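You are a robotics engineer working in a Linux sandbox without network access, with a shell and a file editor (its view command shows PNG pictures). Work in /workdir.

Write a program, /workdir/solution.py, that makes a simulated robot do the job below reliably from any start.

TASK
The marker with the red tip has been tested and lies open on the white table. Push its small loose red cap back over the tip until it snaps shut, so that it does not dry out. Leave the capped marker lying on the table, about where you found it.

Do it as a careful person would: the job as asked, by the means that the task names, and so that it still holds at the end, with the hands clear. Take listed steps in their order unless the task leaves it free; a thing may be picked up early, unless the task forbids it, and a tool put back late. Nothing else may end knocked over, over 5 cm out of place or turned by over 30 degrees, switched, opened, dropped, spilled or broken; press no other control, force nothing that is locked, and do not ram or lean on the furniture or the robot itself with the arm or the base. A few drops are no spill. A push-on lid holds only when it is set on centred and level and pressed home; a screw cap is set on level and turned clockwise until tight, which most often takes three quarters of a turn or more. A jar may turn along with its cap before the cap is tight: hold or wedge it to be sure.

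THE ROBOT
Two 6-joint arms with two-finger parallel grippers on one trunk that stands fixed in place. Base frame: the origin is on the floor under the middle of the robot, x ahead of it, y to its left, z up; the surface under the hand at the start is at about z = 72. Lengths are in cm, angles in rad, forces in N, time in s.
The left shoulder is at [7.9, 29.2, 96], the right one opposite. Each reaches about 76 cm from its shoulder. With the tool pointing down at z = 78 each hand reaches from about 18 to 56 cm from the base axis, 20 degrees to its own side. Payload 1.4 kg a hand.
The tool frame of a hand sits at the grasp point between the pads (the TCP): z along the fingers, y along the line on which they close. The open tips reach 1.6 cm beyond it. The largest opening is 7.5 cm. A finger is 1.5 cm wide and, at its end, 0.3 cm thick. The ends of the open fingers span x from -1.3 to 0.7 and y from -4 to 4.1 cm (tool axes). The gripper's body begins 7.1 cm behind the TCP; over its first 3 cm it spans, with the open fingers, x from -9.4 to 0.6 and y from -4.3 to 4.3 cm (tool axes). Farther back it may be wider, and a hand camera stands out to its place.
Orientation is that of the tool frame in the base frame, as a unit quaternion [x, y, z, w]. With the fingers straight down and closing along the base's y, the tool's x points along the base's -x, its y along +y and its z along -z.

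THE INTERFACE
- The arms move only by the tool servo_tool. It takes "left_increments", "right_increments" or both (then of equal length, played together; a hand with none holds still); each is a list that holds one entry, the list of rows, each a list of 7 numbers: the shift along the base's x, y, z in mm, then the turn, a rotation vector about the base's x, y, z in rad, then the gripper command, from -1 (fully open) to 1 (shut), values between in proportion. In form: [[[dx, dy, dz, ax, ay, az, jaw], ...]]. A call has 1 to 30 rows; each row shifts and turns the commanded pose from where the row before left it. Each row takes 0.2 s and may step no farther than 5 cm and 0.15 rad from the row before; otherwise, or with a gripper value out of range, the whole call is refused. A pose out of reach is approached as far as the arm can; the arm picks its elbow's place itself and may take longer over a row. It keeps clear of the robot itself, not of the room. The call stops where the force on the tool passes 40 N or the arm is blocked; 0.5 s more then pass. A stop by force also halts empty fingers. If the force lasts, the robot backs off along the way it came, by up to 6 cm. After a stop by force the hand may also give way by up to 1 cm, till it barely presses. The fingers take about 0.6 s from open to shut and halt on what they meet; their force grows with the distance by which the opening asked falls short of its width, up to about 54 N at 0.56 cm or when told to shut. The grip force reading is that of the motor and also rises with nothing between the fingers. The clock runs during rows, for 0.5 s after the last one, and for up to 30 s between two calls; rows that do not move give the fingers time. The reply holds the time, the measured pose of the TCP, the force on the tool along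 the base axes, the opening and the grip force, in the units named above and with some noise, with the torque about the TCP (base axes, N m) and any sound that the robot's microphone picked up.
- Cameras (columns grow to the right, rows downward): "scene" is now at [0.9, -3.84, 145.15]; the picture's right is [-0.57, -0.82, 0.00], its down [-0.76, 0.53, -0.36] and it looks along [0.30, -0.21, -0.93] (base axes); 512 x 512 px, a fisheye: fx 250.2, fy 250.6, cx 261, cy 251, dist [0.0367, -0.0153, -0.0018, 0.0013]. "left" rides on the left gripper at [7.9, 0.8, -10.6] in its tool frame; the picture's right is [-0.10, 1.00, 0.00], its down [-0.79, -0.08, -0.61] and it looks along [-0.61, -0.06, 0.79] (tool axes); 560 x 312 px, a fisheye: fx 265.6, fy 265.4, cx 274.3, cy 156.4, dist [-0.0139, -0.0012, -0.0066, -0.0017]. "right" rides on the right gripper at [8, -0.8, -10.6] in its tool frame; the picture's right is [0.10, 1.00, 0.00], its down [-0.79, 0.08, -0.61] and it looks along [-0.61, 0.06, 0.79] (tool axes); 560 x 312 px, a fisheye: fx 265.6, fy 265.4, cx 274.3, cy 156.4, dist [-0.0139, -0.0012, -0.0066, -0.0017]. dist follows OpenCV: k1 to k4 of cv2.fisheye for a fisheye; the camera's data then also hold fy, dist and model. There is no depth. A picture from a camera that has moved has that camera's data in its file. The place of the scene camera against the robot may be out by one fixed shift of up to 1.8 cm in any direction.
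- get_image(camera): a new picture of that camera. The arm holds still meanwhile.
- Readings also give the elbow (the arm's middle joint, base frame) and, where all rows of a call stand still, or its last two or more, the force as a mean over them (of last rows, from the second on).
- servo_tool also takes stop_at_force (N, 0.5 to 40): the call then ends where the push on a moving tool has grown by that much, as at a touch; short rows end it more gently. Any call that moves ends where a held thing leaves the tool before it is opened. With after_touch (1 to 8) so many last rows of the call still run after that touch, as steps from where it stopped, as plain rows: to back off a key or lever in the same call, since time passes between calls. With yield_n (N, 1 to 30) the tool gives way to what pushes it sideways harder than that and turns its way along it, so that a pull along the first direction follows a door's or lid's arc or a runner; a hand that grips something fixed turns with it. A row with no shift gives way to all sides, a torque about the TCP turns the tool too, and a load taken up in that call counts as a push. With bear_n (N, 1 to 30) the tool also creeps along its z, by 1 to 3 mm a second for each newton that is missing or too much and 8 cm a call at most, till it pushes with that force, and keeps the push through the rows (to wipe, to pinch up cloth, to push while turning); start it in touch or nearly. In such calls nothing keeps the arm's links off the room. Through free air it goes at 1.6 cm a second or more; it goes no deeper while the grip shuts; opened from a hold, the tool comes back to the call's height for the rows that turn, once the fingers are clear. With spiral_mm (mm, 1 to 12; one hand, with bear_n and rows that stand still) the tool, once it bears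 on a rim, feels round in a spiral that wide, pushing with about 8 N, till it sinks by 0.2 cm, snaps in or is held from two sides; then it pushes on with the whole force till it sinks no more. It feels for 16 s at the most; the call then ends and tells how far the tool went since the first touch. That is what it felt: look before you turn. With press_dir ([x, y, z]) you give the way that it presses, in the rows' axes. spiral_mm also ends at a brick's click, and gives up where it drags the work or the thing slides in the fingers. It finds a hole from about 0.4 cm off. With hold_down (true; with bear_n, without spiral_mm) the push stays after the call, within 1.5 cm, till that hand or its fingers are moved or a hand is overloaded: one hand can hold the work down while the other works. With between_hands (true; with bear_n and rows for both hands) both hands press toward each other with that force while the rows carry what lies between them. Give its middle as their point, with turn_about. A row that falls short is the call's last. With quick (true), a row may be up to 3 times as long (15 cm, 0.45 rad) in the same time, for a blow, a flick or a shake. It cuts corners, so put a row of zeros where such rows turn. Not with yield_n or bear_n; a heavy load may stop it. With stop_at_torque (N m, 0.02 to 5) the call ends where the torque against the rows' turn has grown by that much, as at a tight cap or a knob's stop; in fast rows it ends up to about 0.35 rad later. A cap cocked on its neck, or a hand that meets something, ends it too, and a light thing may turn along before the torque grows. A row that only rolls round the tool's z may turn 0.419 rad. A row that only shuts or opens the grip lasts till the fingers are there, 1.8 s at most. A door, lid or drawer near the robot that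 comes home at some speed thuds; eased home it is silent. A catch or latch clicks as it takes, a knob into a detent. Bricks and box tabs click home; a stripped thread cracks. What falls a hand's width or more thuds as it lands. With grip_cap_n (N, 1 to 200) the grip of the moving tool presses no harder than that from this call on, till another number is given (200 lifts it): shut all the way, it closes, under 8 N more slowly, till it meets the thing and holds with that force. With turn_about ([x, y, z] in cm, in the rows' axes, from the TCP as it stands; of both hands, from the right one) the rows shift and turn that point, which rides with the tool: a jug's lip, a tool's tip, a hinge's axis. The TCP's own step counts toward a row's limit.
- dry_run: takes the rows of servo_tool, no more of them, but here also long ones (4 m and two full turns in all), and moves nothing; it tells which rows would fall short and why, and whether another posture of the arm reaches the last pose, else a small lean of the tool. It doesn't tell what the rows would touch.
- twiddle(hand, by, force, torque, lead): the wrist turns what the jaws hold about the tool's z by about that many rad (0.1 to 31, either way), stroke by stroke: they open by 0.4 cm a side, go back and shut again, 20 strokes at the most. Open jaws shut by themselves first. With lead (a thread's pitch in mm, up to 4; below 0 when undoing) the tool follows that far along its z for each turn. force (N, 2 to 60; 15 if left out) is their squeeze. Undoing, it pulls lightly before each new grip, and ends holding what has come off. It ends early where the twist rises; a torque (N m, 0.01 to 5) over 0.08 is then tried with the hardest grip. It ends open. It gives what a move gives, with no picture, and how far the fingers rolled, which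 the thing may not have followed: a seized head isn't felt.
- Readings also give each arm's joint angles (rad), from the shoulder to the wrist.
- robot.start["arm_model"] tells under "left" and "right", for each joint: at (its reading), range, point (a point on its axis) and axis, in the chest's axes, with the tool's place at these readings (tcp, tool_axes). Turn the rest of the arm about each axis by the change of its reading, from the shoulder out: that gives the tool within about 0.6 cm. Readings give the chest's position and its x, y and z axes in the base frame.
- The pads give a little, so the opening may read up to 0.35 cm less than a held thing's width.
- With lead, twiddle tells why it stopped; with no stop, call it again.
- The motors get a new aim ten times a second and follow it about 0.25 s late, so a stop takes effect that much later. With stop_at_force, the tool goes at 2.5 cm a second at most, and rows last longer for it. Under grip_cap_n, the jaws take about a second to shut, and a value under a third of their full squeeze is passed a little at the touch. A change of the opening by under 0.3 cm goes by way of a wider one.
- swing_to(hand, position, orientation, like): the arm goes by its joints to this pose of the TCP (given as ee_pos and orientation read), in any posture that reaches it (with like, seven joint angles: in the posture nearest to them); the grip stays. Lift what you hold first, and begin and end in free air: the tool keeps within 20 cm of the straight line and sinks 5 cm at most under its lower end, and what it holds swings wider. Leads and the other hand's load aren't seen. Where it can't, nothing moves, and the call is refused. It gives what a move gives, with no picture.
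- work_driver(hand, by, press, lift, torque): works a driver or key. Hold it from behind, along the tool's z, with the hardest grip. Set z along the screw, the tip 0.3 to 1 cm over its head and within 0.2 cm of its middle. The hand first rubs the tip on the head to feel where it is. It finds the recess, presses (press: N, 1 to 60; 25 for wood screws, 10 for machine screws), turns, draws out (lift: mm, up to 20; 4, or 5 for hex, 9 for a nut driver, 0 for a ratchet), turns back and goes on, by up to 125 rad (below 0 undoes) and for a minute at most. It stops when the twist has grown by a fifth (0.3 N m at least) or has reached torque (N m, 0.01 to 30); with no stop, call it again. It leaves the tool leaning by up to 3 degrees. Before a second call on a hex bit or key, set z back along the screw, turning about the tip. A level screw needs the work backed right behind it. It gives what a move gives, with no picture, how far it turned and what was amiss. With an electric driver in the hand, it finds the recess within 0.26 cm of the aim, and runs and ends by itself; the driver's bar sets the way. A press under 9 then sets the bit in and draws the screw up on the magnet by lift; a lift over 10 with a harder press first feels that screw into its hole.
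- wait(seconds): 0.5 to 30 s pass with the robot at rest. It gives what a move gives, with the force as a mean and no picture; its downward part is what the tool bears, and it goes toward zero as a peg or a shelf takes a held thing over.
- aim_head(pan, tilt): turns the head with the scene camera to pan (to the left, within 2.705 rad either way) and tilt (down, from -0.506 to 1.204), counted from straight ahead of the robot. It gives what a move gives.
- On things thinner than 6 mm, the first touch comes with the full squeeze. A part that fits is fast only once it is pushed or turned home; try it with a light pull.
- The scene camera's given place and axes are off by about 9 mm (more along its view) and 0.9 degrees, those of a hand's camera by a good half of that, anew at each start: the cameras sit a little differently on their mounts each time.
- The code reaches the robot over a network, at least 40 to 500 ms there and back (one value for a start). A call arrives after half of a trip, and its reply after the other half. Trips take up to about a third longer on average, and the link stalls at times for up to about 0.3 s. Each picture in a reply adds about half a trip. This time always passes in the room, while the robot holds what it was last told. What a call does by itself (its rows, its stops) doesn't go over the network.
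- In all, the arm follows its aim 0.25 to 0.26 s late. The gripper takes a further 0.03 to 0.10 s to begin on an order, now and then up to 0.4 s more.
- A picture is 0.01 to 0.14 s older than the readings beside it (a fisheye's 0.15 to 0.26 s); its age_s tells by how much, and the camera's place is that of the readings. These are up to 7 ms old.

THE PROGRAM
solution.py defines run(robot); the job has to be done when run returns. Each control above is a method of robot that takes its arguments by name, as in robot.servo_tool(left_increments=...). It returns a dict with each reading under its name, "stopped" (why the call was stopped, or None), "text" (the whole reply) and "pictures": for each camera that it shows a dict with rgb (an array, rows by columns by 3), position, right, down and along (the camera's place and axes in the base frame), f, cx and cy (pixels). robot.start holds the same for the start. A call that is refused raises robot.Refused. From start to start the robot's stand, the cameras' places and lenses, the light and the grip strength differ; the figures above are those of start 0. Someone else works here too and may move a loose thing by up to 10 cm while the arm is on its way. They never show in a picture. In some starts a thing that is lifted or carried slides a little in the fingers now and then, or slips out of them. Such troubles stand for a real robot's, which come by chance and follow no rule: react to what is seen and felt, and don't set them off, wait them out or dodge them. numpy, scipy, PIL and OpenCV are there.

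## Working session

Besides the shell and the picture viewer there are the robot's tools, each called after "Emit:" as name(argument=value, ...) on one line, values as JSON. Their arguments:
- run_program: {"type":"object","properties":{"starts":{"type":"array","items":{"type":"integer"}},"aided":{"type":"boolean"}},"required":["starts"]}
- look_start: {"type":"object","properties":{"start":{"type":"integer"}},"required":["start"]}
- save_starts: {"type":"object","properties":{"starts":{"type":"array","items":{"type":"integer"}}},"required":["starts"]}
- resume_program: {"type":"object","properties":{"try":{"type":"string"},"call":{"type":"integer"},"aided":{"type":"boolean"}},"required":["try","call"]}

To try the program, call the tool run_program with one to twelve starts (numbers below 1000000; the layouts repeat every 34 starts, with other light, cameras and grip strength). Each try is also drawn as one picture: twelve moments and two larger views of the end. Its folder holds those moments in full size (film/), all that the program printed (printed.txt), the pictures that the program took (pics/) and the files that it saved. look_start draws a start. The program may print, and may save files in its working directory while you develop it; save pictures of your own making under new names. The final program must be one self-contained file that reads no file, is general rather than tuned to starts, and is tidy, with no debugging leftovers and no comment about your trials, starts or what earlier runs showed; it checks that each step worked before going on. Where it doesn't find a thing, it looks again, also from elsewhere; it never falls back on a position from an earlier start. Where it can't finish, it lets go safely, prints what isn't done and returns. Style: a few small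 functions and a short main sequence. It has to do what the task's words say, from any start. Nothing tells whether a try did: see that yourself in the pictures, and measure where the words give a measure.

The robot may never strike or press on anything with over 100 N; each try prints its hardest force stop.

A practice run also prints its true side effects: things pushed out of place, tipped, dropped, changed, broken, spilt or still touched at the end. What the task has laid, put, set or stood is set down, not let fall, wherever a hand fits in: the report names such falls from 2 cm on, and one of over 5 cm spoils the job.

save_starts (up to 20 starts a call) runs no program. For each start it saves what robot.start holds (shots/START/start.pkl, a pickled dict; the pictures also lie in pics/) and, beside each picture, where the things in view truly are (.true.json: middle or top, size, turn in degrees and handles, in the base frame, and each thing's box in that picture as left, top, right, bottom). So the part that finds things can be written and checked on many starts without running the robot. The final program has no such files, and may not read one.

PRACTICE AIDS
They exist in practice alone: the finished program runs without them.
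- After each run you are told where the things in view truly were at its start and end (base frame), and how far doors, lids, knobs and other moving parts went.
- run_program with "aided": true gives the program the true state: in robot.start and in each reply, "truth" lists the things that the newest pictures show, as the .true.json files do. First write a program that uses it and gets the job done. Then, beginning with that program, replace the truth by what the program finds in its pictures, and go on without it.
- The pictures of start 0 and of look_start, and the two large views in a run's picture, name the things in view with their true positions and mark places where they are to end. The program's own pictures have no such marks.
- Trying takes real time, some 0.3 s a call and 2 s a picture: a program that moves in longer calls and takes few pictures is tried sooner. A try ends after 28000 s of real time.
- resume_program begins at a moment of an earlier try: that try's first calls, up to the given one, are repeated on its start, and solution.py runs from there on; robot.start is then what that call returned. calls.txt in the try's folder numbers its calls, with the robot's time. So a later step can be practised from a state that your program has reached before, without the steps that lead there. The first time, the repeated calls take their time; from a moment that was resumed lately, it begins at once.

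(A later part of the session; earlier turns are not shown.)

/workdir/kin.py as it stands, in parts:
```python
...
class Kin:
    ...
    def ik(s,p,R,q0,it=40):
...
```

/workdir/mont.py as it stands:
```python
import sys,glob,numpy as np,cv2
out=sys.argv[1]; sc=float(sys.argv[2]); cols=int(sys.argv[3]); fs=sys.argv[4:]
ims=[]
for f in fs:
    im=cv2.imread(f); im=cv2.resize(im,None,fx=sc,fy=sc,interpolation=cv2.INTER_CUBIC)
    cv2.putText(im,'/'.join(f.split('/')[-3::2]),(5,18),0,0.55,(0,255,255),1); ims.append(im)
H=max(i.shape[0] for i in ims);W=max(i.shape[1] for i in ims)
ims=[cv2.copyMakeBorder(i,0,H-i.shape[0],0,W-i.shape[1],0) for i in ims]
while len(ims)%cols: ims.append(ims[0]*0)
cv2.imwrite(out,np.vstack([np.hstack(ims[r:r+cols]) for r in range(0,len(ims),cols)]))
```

View /workdir/pics/m.png

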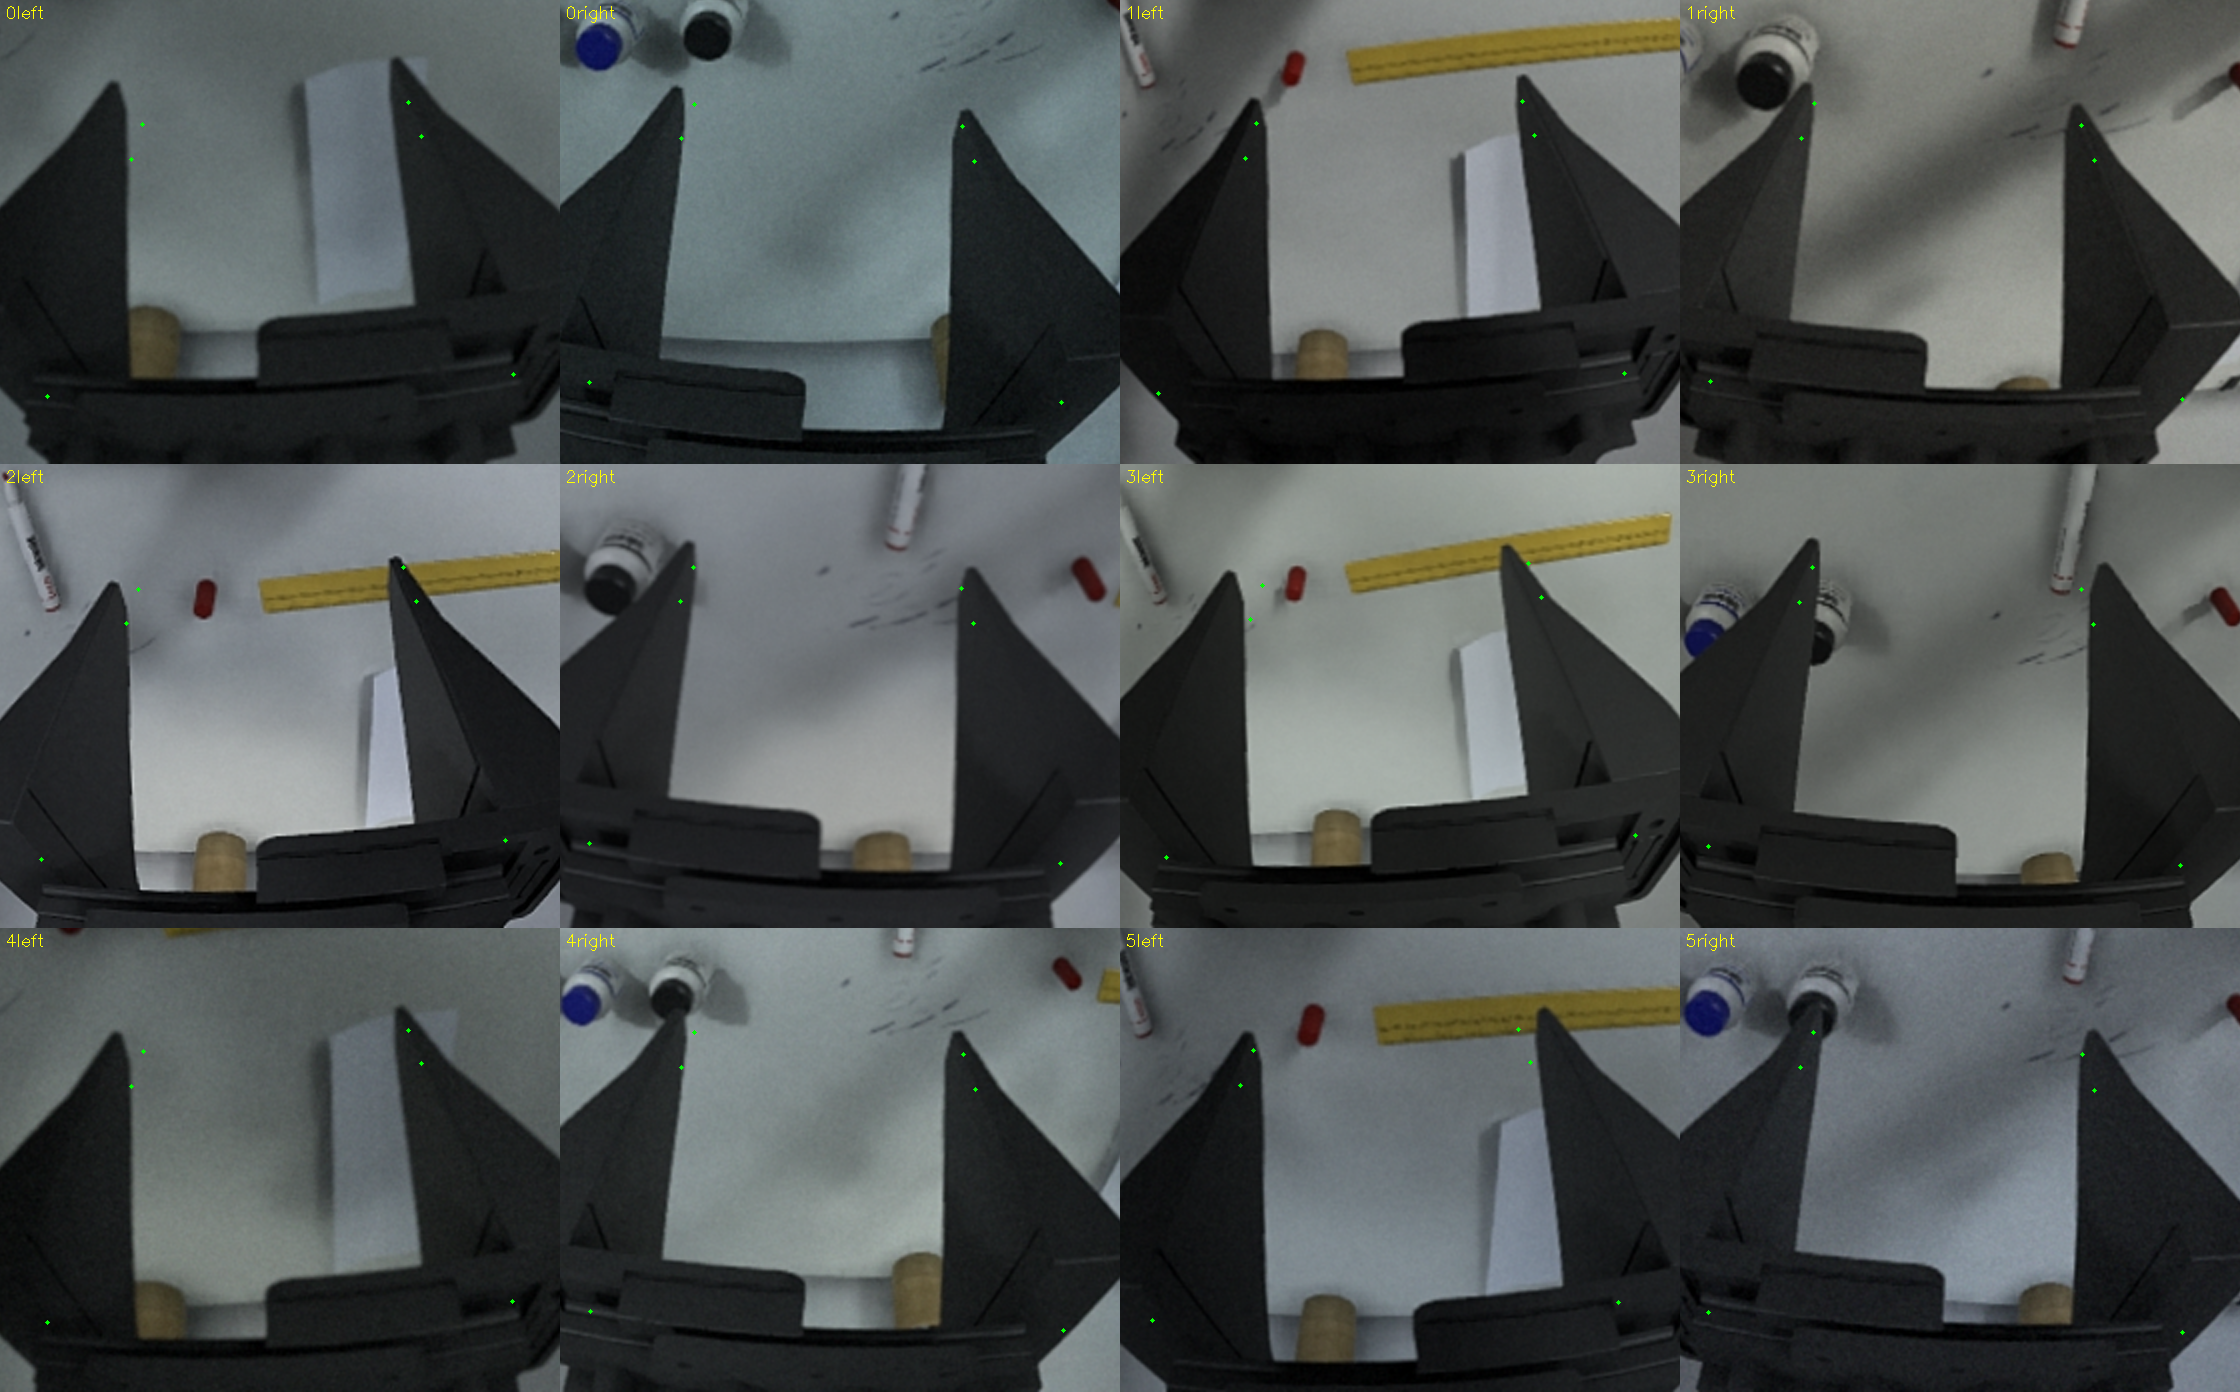

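```bash
cd /workdir; cat > an4.py <<'E'
import pickle,numpy as np
from kin import *
np.set_printoptions(precision=2,suppress=True,linewidth=200)
L=pickle.load(open('runs/004_start1/log.pkl','rb'))
for r in L:
    if 'state' in r:
        for c,p in r['pictures'].items():
            if c=='scene':continue
            s=r['state'];R=Rot.from_quat(s[c+'_orientation']).as_matrix(); t=np.array(s[c+'_ee_pos'])
            print(c,R.T@(p['position']-t),np.round(R.T@p['along'],3)*10,p['age_s'])
K={h:Kin(L[0],h) for h in('left','right')}
def frame(x=None,z=None):
    return np.array([x,np.cross(z,x),z]).T
for W in ([33,-4],[36,-4],[40,-4],[36,-10],[40,-10]):
  for yaw in(110,125,140):
    for e in(20,35,50):
        a=np.radians(yaw);b=np.radians(e)
        u=np.array([np.cos(a)*np.cos(b),np.sin(a)*np.cos(b),np.sin(b)]);side=np.array([-np.sin(a),np.cos(a),0]);up=np.cross(u,side)
        nib=np.array([*W,74.5+13.2*u[2]])
        qr,er=K['right'].ik(nib-7*u,frame(u,-up),K['right'].at,100)
        o=[]
        for sg in(1,-1):
            ql,el=K['left'].ik(nib+1*u,frame(sg*side,-u),K['left'].at,100); o+=[ql,round(el,1)]
        print(W,yaw,e,'R',qr,round(er,1),'L',*o)
E
python3 an4.py
```

```text
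left [  7.92   0.8  -10.78] [-6.12 -0.62  7.88] 0.189
left [  8.     0.91 -10.64] [-6.06 -0.58  7.94] 0.181
left [  8.     0.85 -10.61] [-6.09 -0.58  7.91] 0.183
left [  7.98   0.86 -10.62] [-6.09 -0.58  7.91] 0.197
left [  7.95   0.86 -10.65] [-6.09 -0.59  7.91] 0.2
left [  7.99   0.76 -10.72] [-6.09 -0.58  7.91] 0.186
right [  7.94  -0.83 -10.48] [-6.08  0.6   7.92] 0.185
right [  7.88  -0.78 -10.51] [-6.08  0.6   7.91] 0.179
left [  7.99   0.76 -10.71] [-6.09 -0.58  7.91] 0.193
[33, -4] 110 20 R [0.31 0.64 2.02 0.49 1.22 1.53] 0.0 L [ 0.59  0.86  2.45 -1.31  0.98  1.32] 0.0 [ 0.86  0.88  2.62 -1.54  1.23 -1.7 ] 0.7
[33, -4] 110 35 R [0.24 0.71 1.99 0.52 0.96 1.44] 0.0 L [ 0.63  0.5   2.39 -0.61  1.09  1.2 ] 0.0 [ 0.89  0.43  2.57 -0.79  1.3  -1.77] 0.0
[33, -4] 110 50 R [0.21 0.81 1.95 0.55 0.71 1.35] 0.0 L [ 0.68  0.37  2.15 -0.    1.23  1.13] 0.0 [ 0.92  0.25  2.33 -0.12  1.38 -1.81] 0.0
[33, -4] 125 20 R [0.33 0.77 1.77 0.7  1.24 1.28] 0.0 L [ 0.7   0.88  2.57 -1.52  1.33  1.48] 0.0 [ 1.03  0.89  2.6  -1.54  1.63 -1.55] 0.9
[33, -4] 125 35 R [0.27 0.87 1.67 0.83 1.   1.16] 0.0 L [ 0.72  0.46  2.51 -0.78  1.38  1.43] 0.0 [ 1.02  0.45  2.55 -0.81  1.62 -1.54] 0.0
[33, -4] 125 50 R [0.24 0.99 1.57 0.99 0.77 1.03] 0.0 L [ 0.74  0.3   2.27 -0.12  1.43  1.4 ] 0.0 [ 1.02  0.28  2.31 -0.14  1.61 -1.53] 0.0
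[33, -4] 140 20 R [0.37 0.91 1.49 0.91 1.27 1.04] 0.0 L [ 0.86  0.89  2.62 -1.54  1.72  1.63] 1.5 [ 1.16  0.87  2.51 -1.42  2.01 -1.4 ] 0.0
[33, -4] 140 35 R [0.32 1.04 1.32 1.13 1.06 0.93] 0.0 L [ 0.85  0.44  2.57 -0.82  1.69  1.66] 0.0 [ 1.13  0.48  2.45 -0.7   1.92 -1.31] 0.0
[33, -4] 140 50 R [0.3  1.2  1.14 1.37 0.87 0.78] 0.0 L [ 0.83  0.26  2.33 -0.14  1.66  1.68] 0.0 [ 1.09  0.33  2.22 -0.07  1.82 -1.26] 0.0
[36, -4] 110 20 R [0.29 0.72 1.87 0.57 1.22 1.51] 0.0 L [ 0.54  0.87  2.34 -1.2   0.93  1.3 ] 0.0 [ 0.78  0.87  2.54 -1.45  1.16 -1.73] 0.0
[36, -4] 110 35 R [0.22 0.78 1.84 0.61 0.97 1.42] 0.0 L [ 0.57  0.55  2.27 -0.53  1.05  1.16] 0.0 [ 0.81  0.47  2.48 -0.73  1.24 -1.82] 0.0
[36, -4] 110 50 R [0.19 0.88 1.79 0.66 0.71 1.33] 0.0 L [0.62 0.44 2.04 0.05 1.2  1.09] 0.0 [ 0.85  0.31  2.25 -0.08  1.33 -1.86] 0.0
[36, -4] 125 20 R [0.31 0.86 1.6  0.79 1.24 1.25] 0.0 L [ 0.64  0.88  2.47 -1.41  1.27  1.46] 0.0 [ 0.94  0.88  2.53 -1.5   1.55 -1.58] 0.0
[36, -4] 125 35 R [0.25 0.96 1.49 0.94 1.   1.14] 0.0 L [ 0.66  0.51  2.41 -0.71  1.33  1.39] 0.0 [ 0.94  0.48  2.48 -0.78  1.55 -1.58] 0.0
[36, -4] 125 50 R [0.23 1.09 1.36 1.11 0.78 1.01] 0.0 L [ 0.69  0.37  2.17 -0.08  1.4   1.36] 0.0 [ 0.94  0.33  2.23 -0.12  1.56 -1.59] 0.0
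[36, -4] 140 20 R [0.35 1.01 1.29 1.02 1.27 1.02] 0.0 L [ 0.78  0.88  2.54 -1.5   1.65  1.6 ] 0.0 [ 1.07  0.88  2.46 -1.39  1.92 -1.44] 0.0
[36, -4] 140 35 R [0.3  1.16 1.07 1.27 1.07 0.91] 0.0 L [ 0.78  0.48  2.48 -0.78  1.63  1.62] 0.0 [ 1.05  0.51  2.4  -0.7   1.86 -1.36] 0.0
[36, -4] 140 50 R [0.28 1.35 0.82 1.54 0.88 0.76] 0.5 L [ 0.77  0.32  2.24 -0.12  1.62  1.62] 0.0 [ 1.02  0.38  2.15 -0.06  1.78 -1.32] 0.0
[40, -4] 110 20 R [0.26 0.83 1.65 0.69 1.22 1.48] 0.0 L [ 0.48  0.9   2.19 -1.06  0.88  1.27] 0.0 [ 0.69  0.87  2.42 -1.32  1.07 -1.77] 0.0
[40, -4] 110 35 R [0.2  0.89 1.61 0.74 0.97 1.39] 0.0 L [ 0.52  0.63  2.11 -0.42  1.01  1.12] 0.0 [ 0.72  0.52  2.35 -0.63  1.17 -1.87] 0.0
[40, -4] 110 50 R [0.17 0.99 1.54 0.81 0.72 1.3 ] 0.0 L [0.57 0.55 1.87 0.14 1.17 1.04] 0.0 [ 0.76  0.4   2.11 -0.02  1.28 -1.93] 0.0
[40, -4] 125 20 R [0.28 0.99 1.33 0.93 1.24 1.22] 0.0 L [ 0.57  0.89  2.34 -1.28  1.2   1.43] 0.0 [ 0.83  0.88  2.43 -1.39  1.45 -1.61] 0.0
[40, -4] 125 35 R [0.23 1.1  1.19 1.11 1.01 1.12] 0.0 L [ 0.59  0.57  2.26 -0.62  1.27  1.35] 0.0 [ 0.84  0.53  2.37 -0.71  1.47 -1.64] 0.0
[40, -4] 125 50 R [0.21 1.25 1.02 1.31 0.79 0.98] 0.0 L [ 0.62  0.47  2.02 -0.01  1.35  1.31] 0.0 [ 0.85  0.4   2.12 -0.08  1.5  -1.65] 0.0
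[40, -4] 140 20 R [0.32 1.19 0.94 1.2  1.28 0.99] 0.0 L [ 0.69  0.89  2.42 -1.39  1.56  1.57] 0.0 [ 0.97  0.89  2.37 -1.33  1.82 -1.48] 0.0
[40, -4] 140 35 R [0.28 1.43 0.52 1.54 1.08 0.88] 0.8 L [ 0.69  0.54  2.35 -0.71  1.57  1.57] 0.0 [ 0.95  0.56  2.3  -0.66  1.78 -1.42] 0.0
[40, -4] 140 50 R [0.26 1.55 0.35 1.52 0.89 0.75] 10.8 L [ 0.69  0.41  2.1  -0.08  1.57  1.57] 0.0 [ 0.93  0.45  2.05 -0.04  1.72 -1.39] 0.0
[36, -10] 110 20 R [0.13 0.7  1.92 0.61 1.23 1.34] 0.0 L [ 0.68  0.91  2.19 -1.13  1.06  1.37] 0.0 [ 0.91  0.89  2.36 -1.31  1.28 -1.68] 0.0
[36, -10] 110 35 R [0.06 0.78 1.84 0.71 0.99 1.23] 0.0 L [ 0.71  0.64  2.11 -0.5   1.16  1.26] 0.0 [ 0.93  0.57  2.29 -0.65  1.33 -1.74] 0.0
[36, -10] 110 50 R [0.03 0.9  1.75 0.84 0.76 1.1 ] 0.0 L [0.74 0.56 1.86 0.08 1.27 1.19] 0.0 [ 0.95  0.46  2.04 -0.03  1.4  -1.78] 0.0
[36, -10] 125 20 R [0.17 0.83 1.66 0.81 1.26 1.1 ] 0.0 L [ 0.78  0.9   2.31 -1.28  1.4   1.51] 0.0 [ 1.04  0.9   2.33 -1.3   1.65 -1.54] 0.0
[36, -10] 125 35 R [0.11 0.94 1.52 1.   1.04 0.98] 0.0 L [ 0.79  0.59  2.24 -0.64  1.43  1.47] 0.0 [ 1.04  0.58  2.26 -0.66  1.63 -1.53] 0.0
[36, -10] 125 50 R [0.09 1.09 1.37 1.22 0.85 0.84] 0.0 L [ 0.8   0.49  1.98 -0.02  1.47  1.45] 0.0 [ 1.03  0.48  2.   -0.03  1.62 -1.52] 0.0
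[36, -10] 140 20 R [0.22 0.96 1.4  1.   1.3  0.89] 0.0 L [ 0.91  0.89  2.36 -1.32  1.77  1.64] 0.0 [ 1.15  0.91  2.23 -1.18  2.   -1.4 ] 0.0
[36, -10] 140 35 R [0.18 1.12 1.17 1.28 1.12 0.77] 0.0 L [ 0.9   0.57  2.29 -0.66  1.73  1.69] 0.0 [ 1.13  0.63  2.15 -0.55  1.92 -1.31] 0.0
[36, -10] 140 50 R [0.16 1.31 0.92 1.54 0.96 0.64] 1.0 L [ 0.88  0.46  2.03 -0.04  1.69  1.71] 0.0 [ 1.1   0.54  1.9   0.05  1.82 -1.26] 0.0
[40, -10] 110 20 R [0.12 0.81 1.7  0.72 1.23 1.32] 0.0 L [ 0.61  0.95  2.05 -1.01  1.01  1.34] 0.0 [ 0.82  0.91  2.24 -1.2   1.19 -1.72] 0.0
[40, -10] 110 35 R [0.06 0.89 1.61 0.84 0.99 1.22] 0.0 L [ 0.64  0.71  1.95 -0.4   1.11  1.21] 0.0 [ 0.84  0.62  2.16 -0.57  1.26 -1.8 ] 0.0
[40, -10] 110 50 R [0.03 1.01 1.51 0.98 0.76 1.09] 0.0 L [0.68 0.66 1.69 0.17 1.23 1.14] 0.0 [ 0.87  0.53  1.91  0.03  1.35 -1.84] 0.0
[40, -10] 125 20 R [0.15 0.96 1.4  0.94 1.26 1.09] 0.0 L [ 0.7   0.92  2.18 -1.17  1.33  1.48] 0.0 [ 0.95  0.91  2.23 -1.23  1.56 -1.58] 0.0
[40, -10] 125 35 R [0.1  1.09 1.23 1.16 1.05 0.97] 0.0 L [ 0.72  0.66  2.1  -0.56  1.37  1.43] 0.0 [ 0.95  0.63  2.15 -0.6   1.56 -1.58] 0.0
[40, -10] 125 50 R [0.08 1.25 1.04 1.4  0.85 0.83] 0.0 L [0.74 0.58 1.83 0.04 1.43 1.4 ] 0.0 [ 0.95  0.55  1.89  0.01  1.56 -1.58] 0.0
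[40, -10] 140 20 R [0.2  1.12 1.07 1.17 1.3  0.87] 0.0 L [ 0.82  0.91  2.24 -1.23  1.69  1.61] 0.0 [ 1.06  0.93  2.15 -1.14  1.91 -1.44] 0.0
[40, -10] 140 35 R [0.16 1.34 0.71 1.52 1.12 0.76] 0.0 L [ 0.81  0.63  2.17 -0.61  1.67  1.64] 0.0 [ 1.04  0.67  2.06 -0.52  1.85 -1.37] 0.0
[40, -10] 140 50 R [0.14 1.54 0.38 1.54 0.96 0.63] 13.0 L [0.81 0.54 1.9  0.   1.64 1.65] 0.0 [ 1.01  0.6   1.8   0.07  1.77 -1.33] 0.0
```

```bash
cd /workdir; cat > lib0.py <<'E'
import numpy as np, cv2, pickle
from scipy.spatial.transform import Rotation as Rot
np.set_printoptions(precision=2,suppress=True,linewidth=200)
DOWN=np.array([[-1.,0,0],[0,1,0],[0,0,-1]])
def rv(ax,deg): return Rot.from_rotvec(np.array(ax,float)/np.linalg.norm(ax)*np.radians(deg)).as_matrix()
def frame(x,z): return np.array([x,np.cross(z,x),z]).T
class Arms:
    def __init__(s,robot):
        s.r=robot; s.last=robot.start; s.log=[robot.start]
        s.jaw={h:(-1 if s.last[h+'_grip_width']>7 else 1) for h in('left','right')}
    def pose(s,h):
        return np.array(s.last[h+'_ee_pos']),Rot.from_quat(s.last[h+'_orientation']).as_matrix()
    def rows(s,h,rows,**kw):
        s.last=r=s.r.servo_tool(**{h+'_increments':[[list(map(float,x)) for x in rows]]},**kw)
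        s.log.append(dict(s.last,rows=(h,rows,kw)))
        ex=[l for l in r['text'].split('\n') if not l.startswith(('left_','right_','clock','chest','head','left joints','right joints'))]
        if ex: print('     ',ex)
        return s.last
    def pic(s,c):
        r=s.r.get_image(camera=c); r=dict(r); r['state']=s.last; s.log.append(r)
        if 'truth' in r:
            s.T={t['name']:t for t in r['truth'] if t['name']=='marker' or (t['name']=='marker cap' and t['centre'][1]<35 and t['centre'][0]<70)}
            print('   truth',c,[(t['name'],t['centre'],t['yaw'],t['tilt']) for t in s.T.values()])
        return r
    def save(s): pickle.dump(s.log,open('log.pkl','wb'))
    def show(s):
        for h in('left','right'):
            r=s.last;print('   ',h,r[h+'_ee_pos'],r[h+'_joint angles'],'F',r[h+'_contact_force'],r[h+'_moment'],'w',r[h+'_grip_width'],r[h+'_grip_force'])
    def shift(s,h,d,a=(0,0,0),step=3.0,still=0,**kw):
        d=np.array(d,float);a=np.array(a,float)
        n=int(max(1,np.ceil(np.linalg.norm(d)/step),np.ceil(np.linalg.norm(a)/0.13)))
        return s.rows(h,[[*(d*10/n),*(a/n),s.jaw[h]]]*n+[[0]*6+[s.jaw[h]]]*still,**kw)
    def move(s,h,p,R=None,jaw=None,step=3.0,still=0,fix=0,**kw):
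        if jaw is not None:s.jaw[h]=jaw
        if R is None:R=s.pose(h)[1]
        if p is None:p=s.pose(h)[0]
        p=np.array(p,float)
        for i in range(1+fix):
            p0,R0=s.pose(h)
            if i and np.linalg.norm(p-p0)<0.1:break
            r=s.shift(h,p-p0,Rot.from_matrix(R@R0.T).as_rotvec(),step,still,**kw)
            p1,R1=s.pose(h)
            print(h,'to',p,'err',p1-p,Rot.from_matrix(R1@R.T).as_rotvec(degrees=True),'F',r[h+'_contact_force'],'w',r[h+'_grip_width'],r[h+'_grip_force'],r['stopped'],r['clock'])
        return r
E
cat lib0.py > solution.py; cat >> solution.py <<'E'
def run(robot):
    A=Arms(robot)
    for t in robot.start['truth']:
        if t['name']=='marker':m=np.array(t['centre'])
        if t['name']=='marker cap' and t['tilt']==0:c=np.array(t['centre'])
    A.move('left',c+[0,0,6],DOWN,jaw=-0.2)
    A.pic('left')
    A.move('left',c+[0,0,1.0],DOWN,step=1,fix=3)
    A.pic('left')
    A.move('left',None,jaw=1,still=3)
    A.pic('left')
    A.move('left',c+[-3,3,12],DOWN)
    A.pic('left')
    g=m+[1.5,0,0]
    A.move('right',g+[0,0,5],DOWN,jaw=-0.2)
    A.pic('right')
    A.move('right',g+[0,0,1.0],DOWN,step=1,fix=3)
    A.pic('right')
    A.move('right',None,jaw=1,still=3)
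    A.pic('right')
    A.move('right',g+[0,0,6],DOWN)
    A.pic('right')
    a=np.radians(120);b=np.radians(30)
    u=np.array([np.cos(a)*np.cos(b),np.sin(a)*np.cos(b),np.sin(b)]);side=np.array([-np.sin(a),np.cos(a),0]);up=np.cross(u,side)
    nib=np.array([36,-4,74.5+13.2*u[2]])
    A.move('left',nib+(2.7+6)*u,frame(side,-u),fix=2)
    A.move('right',nib-8.1*u+1.0*up,frame(u,-up),fix=2)
    for c in('left','right','scene'):A.pic(c)
    A.move('left',nib+(2.7+2)*u,frame(side,-u),fix=3)
    for c in('left','right','scene'):A.pic(c)
    A.show()
    A.save()
E
```

```text
(no output)
```

Emit:
run_program(starts=[1], aided=true)

```text
start 1: the program ran to its end; ended at 32 s after 34 calls; force stops 0; side effects: marker red was pushed out of place; marker red is still touched; marker red/cap is still touched; picture: runs/005_start1/film.png
truly, at the start (base frame, cm): marker middle [36.4, -10.0, 72.8], turned -90.0 degrees; refill pot cap middle [45.5, -27.5, 77.2], turned -2.0 degrees; ink refill pot middle [45.5, -27.5, 74.8], turned -2.0 degrees; refill pot cap middle [46.0, -35.5, 77.2], turned -16.0 degrees; ink refill pot middle [46.0, -35.5, 74.8], turned -16.0 degrees; marker cap middle [43.0, 4.0, 73.7], turned -90.0 degrees; refill pot cap middle [45.0, -43.5, 77.2], turned -32.0 degrees; ink refill pot middle [45.0, -43.5, 74.8], turned -32.0 degrees; ruler middle [43.8, 24.0, 72.1], turned -88.0 degrees
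truly, at the end (base frame, cm): marker middle [39.0, -9.4, 77.9], turned -167.0 degrees; marker cap middle [34.4, -0.6, 82.8], turned -62.0 degrees; refill pot cap middle [45.5, -27.5, 77.2], turned -2.0 degrees; ink refill pot middle [45.5, -27.5, 74.8], turned -2.0 degrees; refill pot cap middle [46.0, -35.5, 77.2], turned -16.0 degrees; ink refill pot middle [46.0, -35.5, 74.8], turned -16.0 degrees; ruler middle [43.8, 24.0, 72.1], turned -88.0 degrees; refill pot cap middle [45.0, -43.5, 77.2], turned -32.0 degrees; ink refill pot middle [45.0, -43.5, 74.8], turned -32.0 degrees; paper strip middle [68.1, 22.6, 72.4], its own corners [[53.2, 27.2, 72.0], [53.3, 17.9, 73.8], [83.0, 18.2, 73.3], [82.9, 27.6, 72.0]], 100% lying open
F [2.1, 1.2, 1.7] w 4.5 0.1 None 15.1
right to [ 37.9 -10.   73.8] err [ 0.01  0.05 -0.2 ] [ 0.   -0.34 -0.11] F [-1.0, -1.3, 0.9] w 4.5 0.1 None 16.0
right to [ 37.9 -10.   73.8] err [-0.32 -0.21 -0.1 ] [-0.46  0.57  0.23] F [-6.4, -3.6, 1.6] w 4.5 0.0 None 16.9
   truth right [('marker', [36.4, -10.0, 72.8], -90.0, 90), ('marker cap', [40.1, 7.1, 83.9], -90.0, 1)]
right to [ 37.58 -10.21  73.7 ] err [0.21 0.1  0.13] [ 0.11 -0.23 -0.11] F [1.0, 0.8, 1.6] w 1.42 54.8 None 19.0
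   truth right [('marker', [36.6, -10.7, 72.8], -87.0, 90), ('marker cap', [40.1, 7.1, 83.9], -90.0, 1)]
right to [ 37.9 -10.   78.8] err [-0.3  -0.29 -0.95] [-0.8   1.15  0.11] F [5.0, 4.3, -1.7] w 1.42 55.1 None 20.4
   truth right [('marker', [36.3, -10.8, 76.8], -87.0, 89), ('marker cap', [40.1, 7.1, 83.9], -90.0, 1)]
left to [32.23  2.53 85.45] err [ 0.32 -0.13  0.87] [-0.19 -1.    0.39] F [0.3, 1.2, 3.8] w 1.56 55.4 None 23.1
left to [32.23  2.53 85.45] err [-0.25  0.11 -0.21] [0.07 0.21 0.01] F [-2.5, 0.6, 3.7] w 1.56 54.9 None 24.0
left to [32.23  2.53 85.45] err [-0.27  0.1  -0.24] [ 0.23  0.62 -0.06] F [-2.6, 0.8, -0.8] w 1.56 55.3 None 24.9
right to [ 39.76 -10.51  77.92] err [0.31 0.14 0.94] [-0.59 -1.49  0.2 ] F [1.5, 1.2, 0.8] w 1.42 54.9 None 27.3
right to [ 39.76 -10.51  77.92] err [-0.14  0.07 -0.06] [-0.42  0.08 -0.  ] F [-0.1, 0.8, 2.0] w 1.42 54.9 None 28.2
right to [ 39.76 -10.51  77.92] err [ 0.03 -0.15 -0.01] [ 0.05  0.13 -0.38] F [-0.8, 0.6, 0.9] w 1.42 54.8 None 29.1
   truth left [('marker', [39.0, -9.4, 77.9], -167.0, 61), ('marker cap', [32.3, 2.2, 84.5], -61.0, 59)]
   truth right [('marker', [39.0, -9.4, 77.9], -167.0, 61), ('marker cap', [32.3, 2.2, 84.5], -61.0, 59)]
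   truth scene [('marker', [39.0, -9.4, 77.9], -167.0, 61), ('marker cap', [32.3, 2.2, 84.5], -61.0, 59)]
left to [33.96 -0.47 83.45] err [-0.    0.09  0.02] [ 0.03 -0.03 -0.39] F [-2.7, 2.6, 4.0] w 1.56 55.7 None 30.9
   truth left [('marker', [39.0, -9.4, 77.9], -167.0, 61), ('marker cap', [34.4, -0.6, 82.8], -62.0, 59)]
   truth right [('marker', [39.0, -9.4, 77.9], -167.0, 61), ('marker cap', [34.4, -0.6, 82.8], -62.0, 59)]
   truth scene [('marker', [39.0, -9.4, 77.9], -167.0, 61), ('marker cap', [34.4, -0.6, 82.8], -62.0, 59)]
    left [33.96, -0.38, 83.47] [0.565, 0.478, 0.0, 2.545, -0.873, 1.154, 1.311] F [-2.7, 2.6, 4.0] [0.02, 0.09, -0.07] w 1.56 55.7
    right [39.78, -10.66, 77.9] [0.216, 0.871, 0.0, 1.607, 0.834, 1.072, 1.229] F [-1.1, 0.8, 1.1] [-0.1, 0.03, 0.01] w 1.42 54.3
```

```bash
cd /workdir; head -24 runs/005_start1/printed.txt | cut -c1-220; ls runs/005_start1/pics/*.png | tail -6;  python3 mont.py pics/m.png 1.2 3 $(ls runs/005_start1/pics/*t.png | grep -v 000_);  python3 mont.py pics/m2.png 2 2 $(ls runs/005_start1/pics/*.png | tail -3)
```

```text
left to [43.   4.  79.7] err [0.15 0.3  0.33] [ 0.11 -0.34 -0.23] F [-9.2, 6.8, 0.1] w 4.5 0.0 None 2.4
   truth left [('marker', [36.4, -10.0, 72.8], -90.0, 90), ('marker cap', [43.0, 4.0, 73.7], -90.0, 0)]
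left to [43.   4.  74.7] err [ 0.3  -0.15  0.26] [-0.11 -0.46  0.23] F [-6.2, 4.5, 3.0] w 4.5 0.1 None 4.6
left to [43.   4.  74.7] err [-0.27  0.01 -0.44] [0.11 0.23 0.23] F [2.6, -1.3, 0.8] w 4.5 0.0 None 5.4
left to [43.   4.  74.7] err [-0.04 -0.03  0.01] [0.   0.23 0.11] F [4.5, -2.9, -1.2] w 4.5 0.0 None 6.3
   truth left [('marker', [36.4, -10.0, 72.8], -90.0, 90), ('marker cap', [43.0, 4.0, 73.7], -90.0, 0)]
left to [42.96  3.97 74.71] err [-0.04 -0.05 -0.01] [-0.    0.   -0.11] F [2.5, -1.4, 0.3] w 1.56 54.9 None 8.4
   truth left [('marker', [36.4, -10.0, 72.8], -90.0, 90), ('marker cap', [43.0, 4.3, 73.7], -90.0, 1)]
left to [40.   7.  85.7] err [ 0.11 -0.12 -0.73] [0.23 0.46 0.  ] F [5.9, -4.7, -0.7] w 1.56 55.0 None 10.2
   truth left [('marker', [36.4, -10.0, 72.8], -90.0, 90), ('marker cap', [40.1, 7.0, 83.9], -91.0, 1)]
right to [ 37.9 -10.   77.8] err [-0.06 -0.37  0.54] [0.23 0.57 0.  ] F [-6.6, -3.8, 0.7] w 4.5 0.0 None 12.3
   truth right [('marker', [36.4, -10.0, 72.8], -90.0, 90), ('marker cap', [40.1, 7.0, 83.9], -91.0, 1)]
right to [ 37.9 -10.   73.8] err [0.3  0.42 0.05] [ 0.46 -0.57  0.  ] F [-1.3, -0.7, 1.8] w 4.5 0.1 None 14.2
right to [ 37.9 -10.   73.8] err [ 0.05  0.14 -0.19] [ 0.   -0.46  0.  ] F [2.1, 1.2, 1.7] w 4.5 0.1 None 15.1
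right to [ 37.9 -10.   73.8] err [ 0.01  0.05 -0.2 ] [ 0.   -0.34 -0.11] F [-1.0, -1.3, 0.9] w 4.5 0.1 None 16.0
right to [ 37.9 -10.   73.8] err [-0.32 -0.21 -0.1 ] [-0.46  0.57  0.23] F [-6.4, -3.6, 1.6] w 4.5 0.0 None 16.9
   truth right [('marker', [36.4, -10.0, 72.8], -90.0, 90), ('marker cap', [40.1, 7.1, 83.9], -90.0, 1)]
right to [ 37.58 -10.21  73.7 ] err [0.21 0.1  0.13] [ 0.11 -0.23 -0.11] F [1.0, 0.8, 1.6] w 1.42 54.8 None 19.0
   truth right [('marker', [36.6, -10.7, 72.8], -87.0, 90), ('marker cap', [40.1, 7.1, 83.9], -90.0, 1)]
right to [ 37.9 -10.   78.8] err [-0.3  -0.29 -0.95] [-0.8   1.15  0.11] F [5.0, 4.3, -1.7] w 1.42 55.1 None 20.4
   truth right [('marker', [36.3, -10.8, 76.8], -87.0, 89), ('marker cap', [40.1, 7.1, 83.9], -90.0, 1)]
left to [32.23  2.53 85.45] err [ 0.32 -0.13  0.87] [-0.19 -1.    0.39] F [0.3, 1.2, 3.8] w 1.56 55.4 None 23.1
left to [32.23  2.53 85.45] err [-0.25  0.11 -0.21] [0.07 0.21 0.01] F [-2.5, 0.6, 3.7] w 1.56 54.9 None 24.0
left to [32.23  2.53 85.45] err [-0.27  0.1  -0.24] [ 0.23  0.62 -0.06] F [-2.6, 0.8, -0.8] w 1.56 55.3 None 24.9
runs/005_start1/pics/032_left.png
runs/005_start1/pics/033_right.png
runs/005_start1/pics/034_scene.png
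runs/005_start1/pics/036_left.png
runs/005_start1/pics/037_right.png
runs/005_start1/pics/038_scene.png
```

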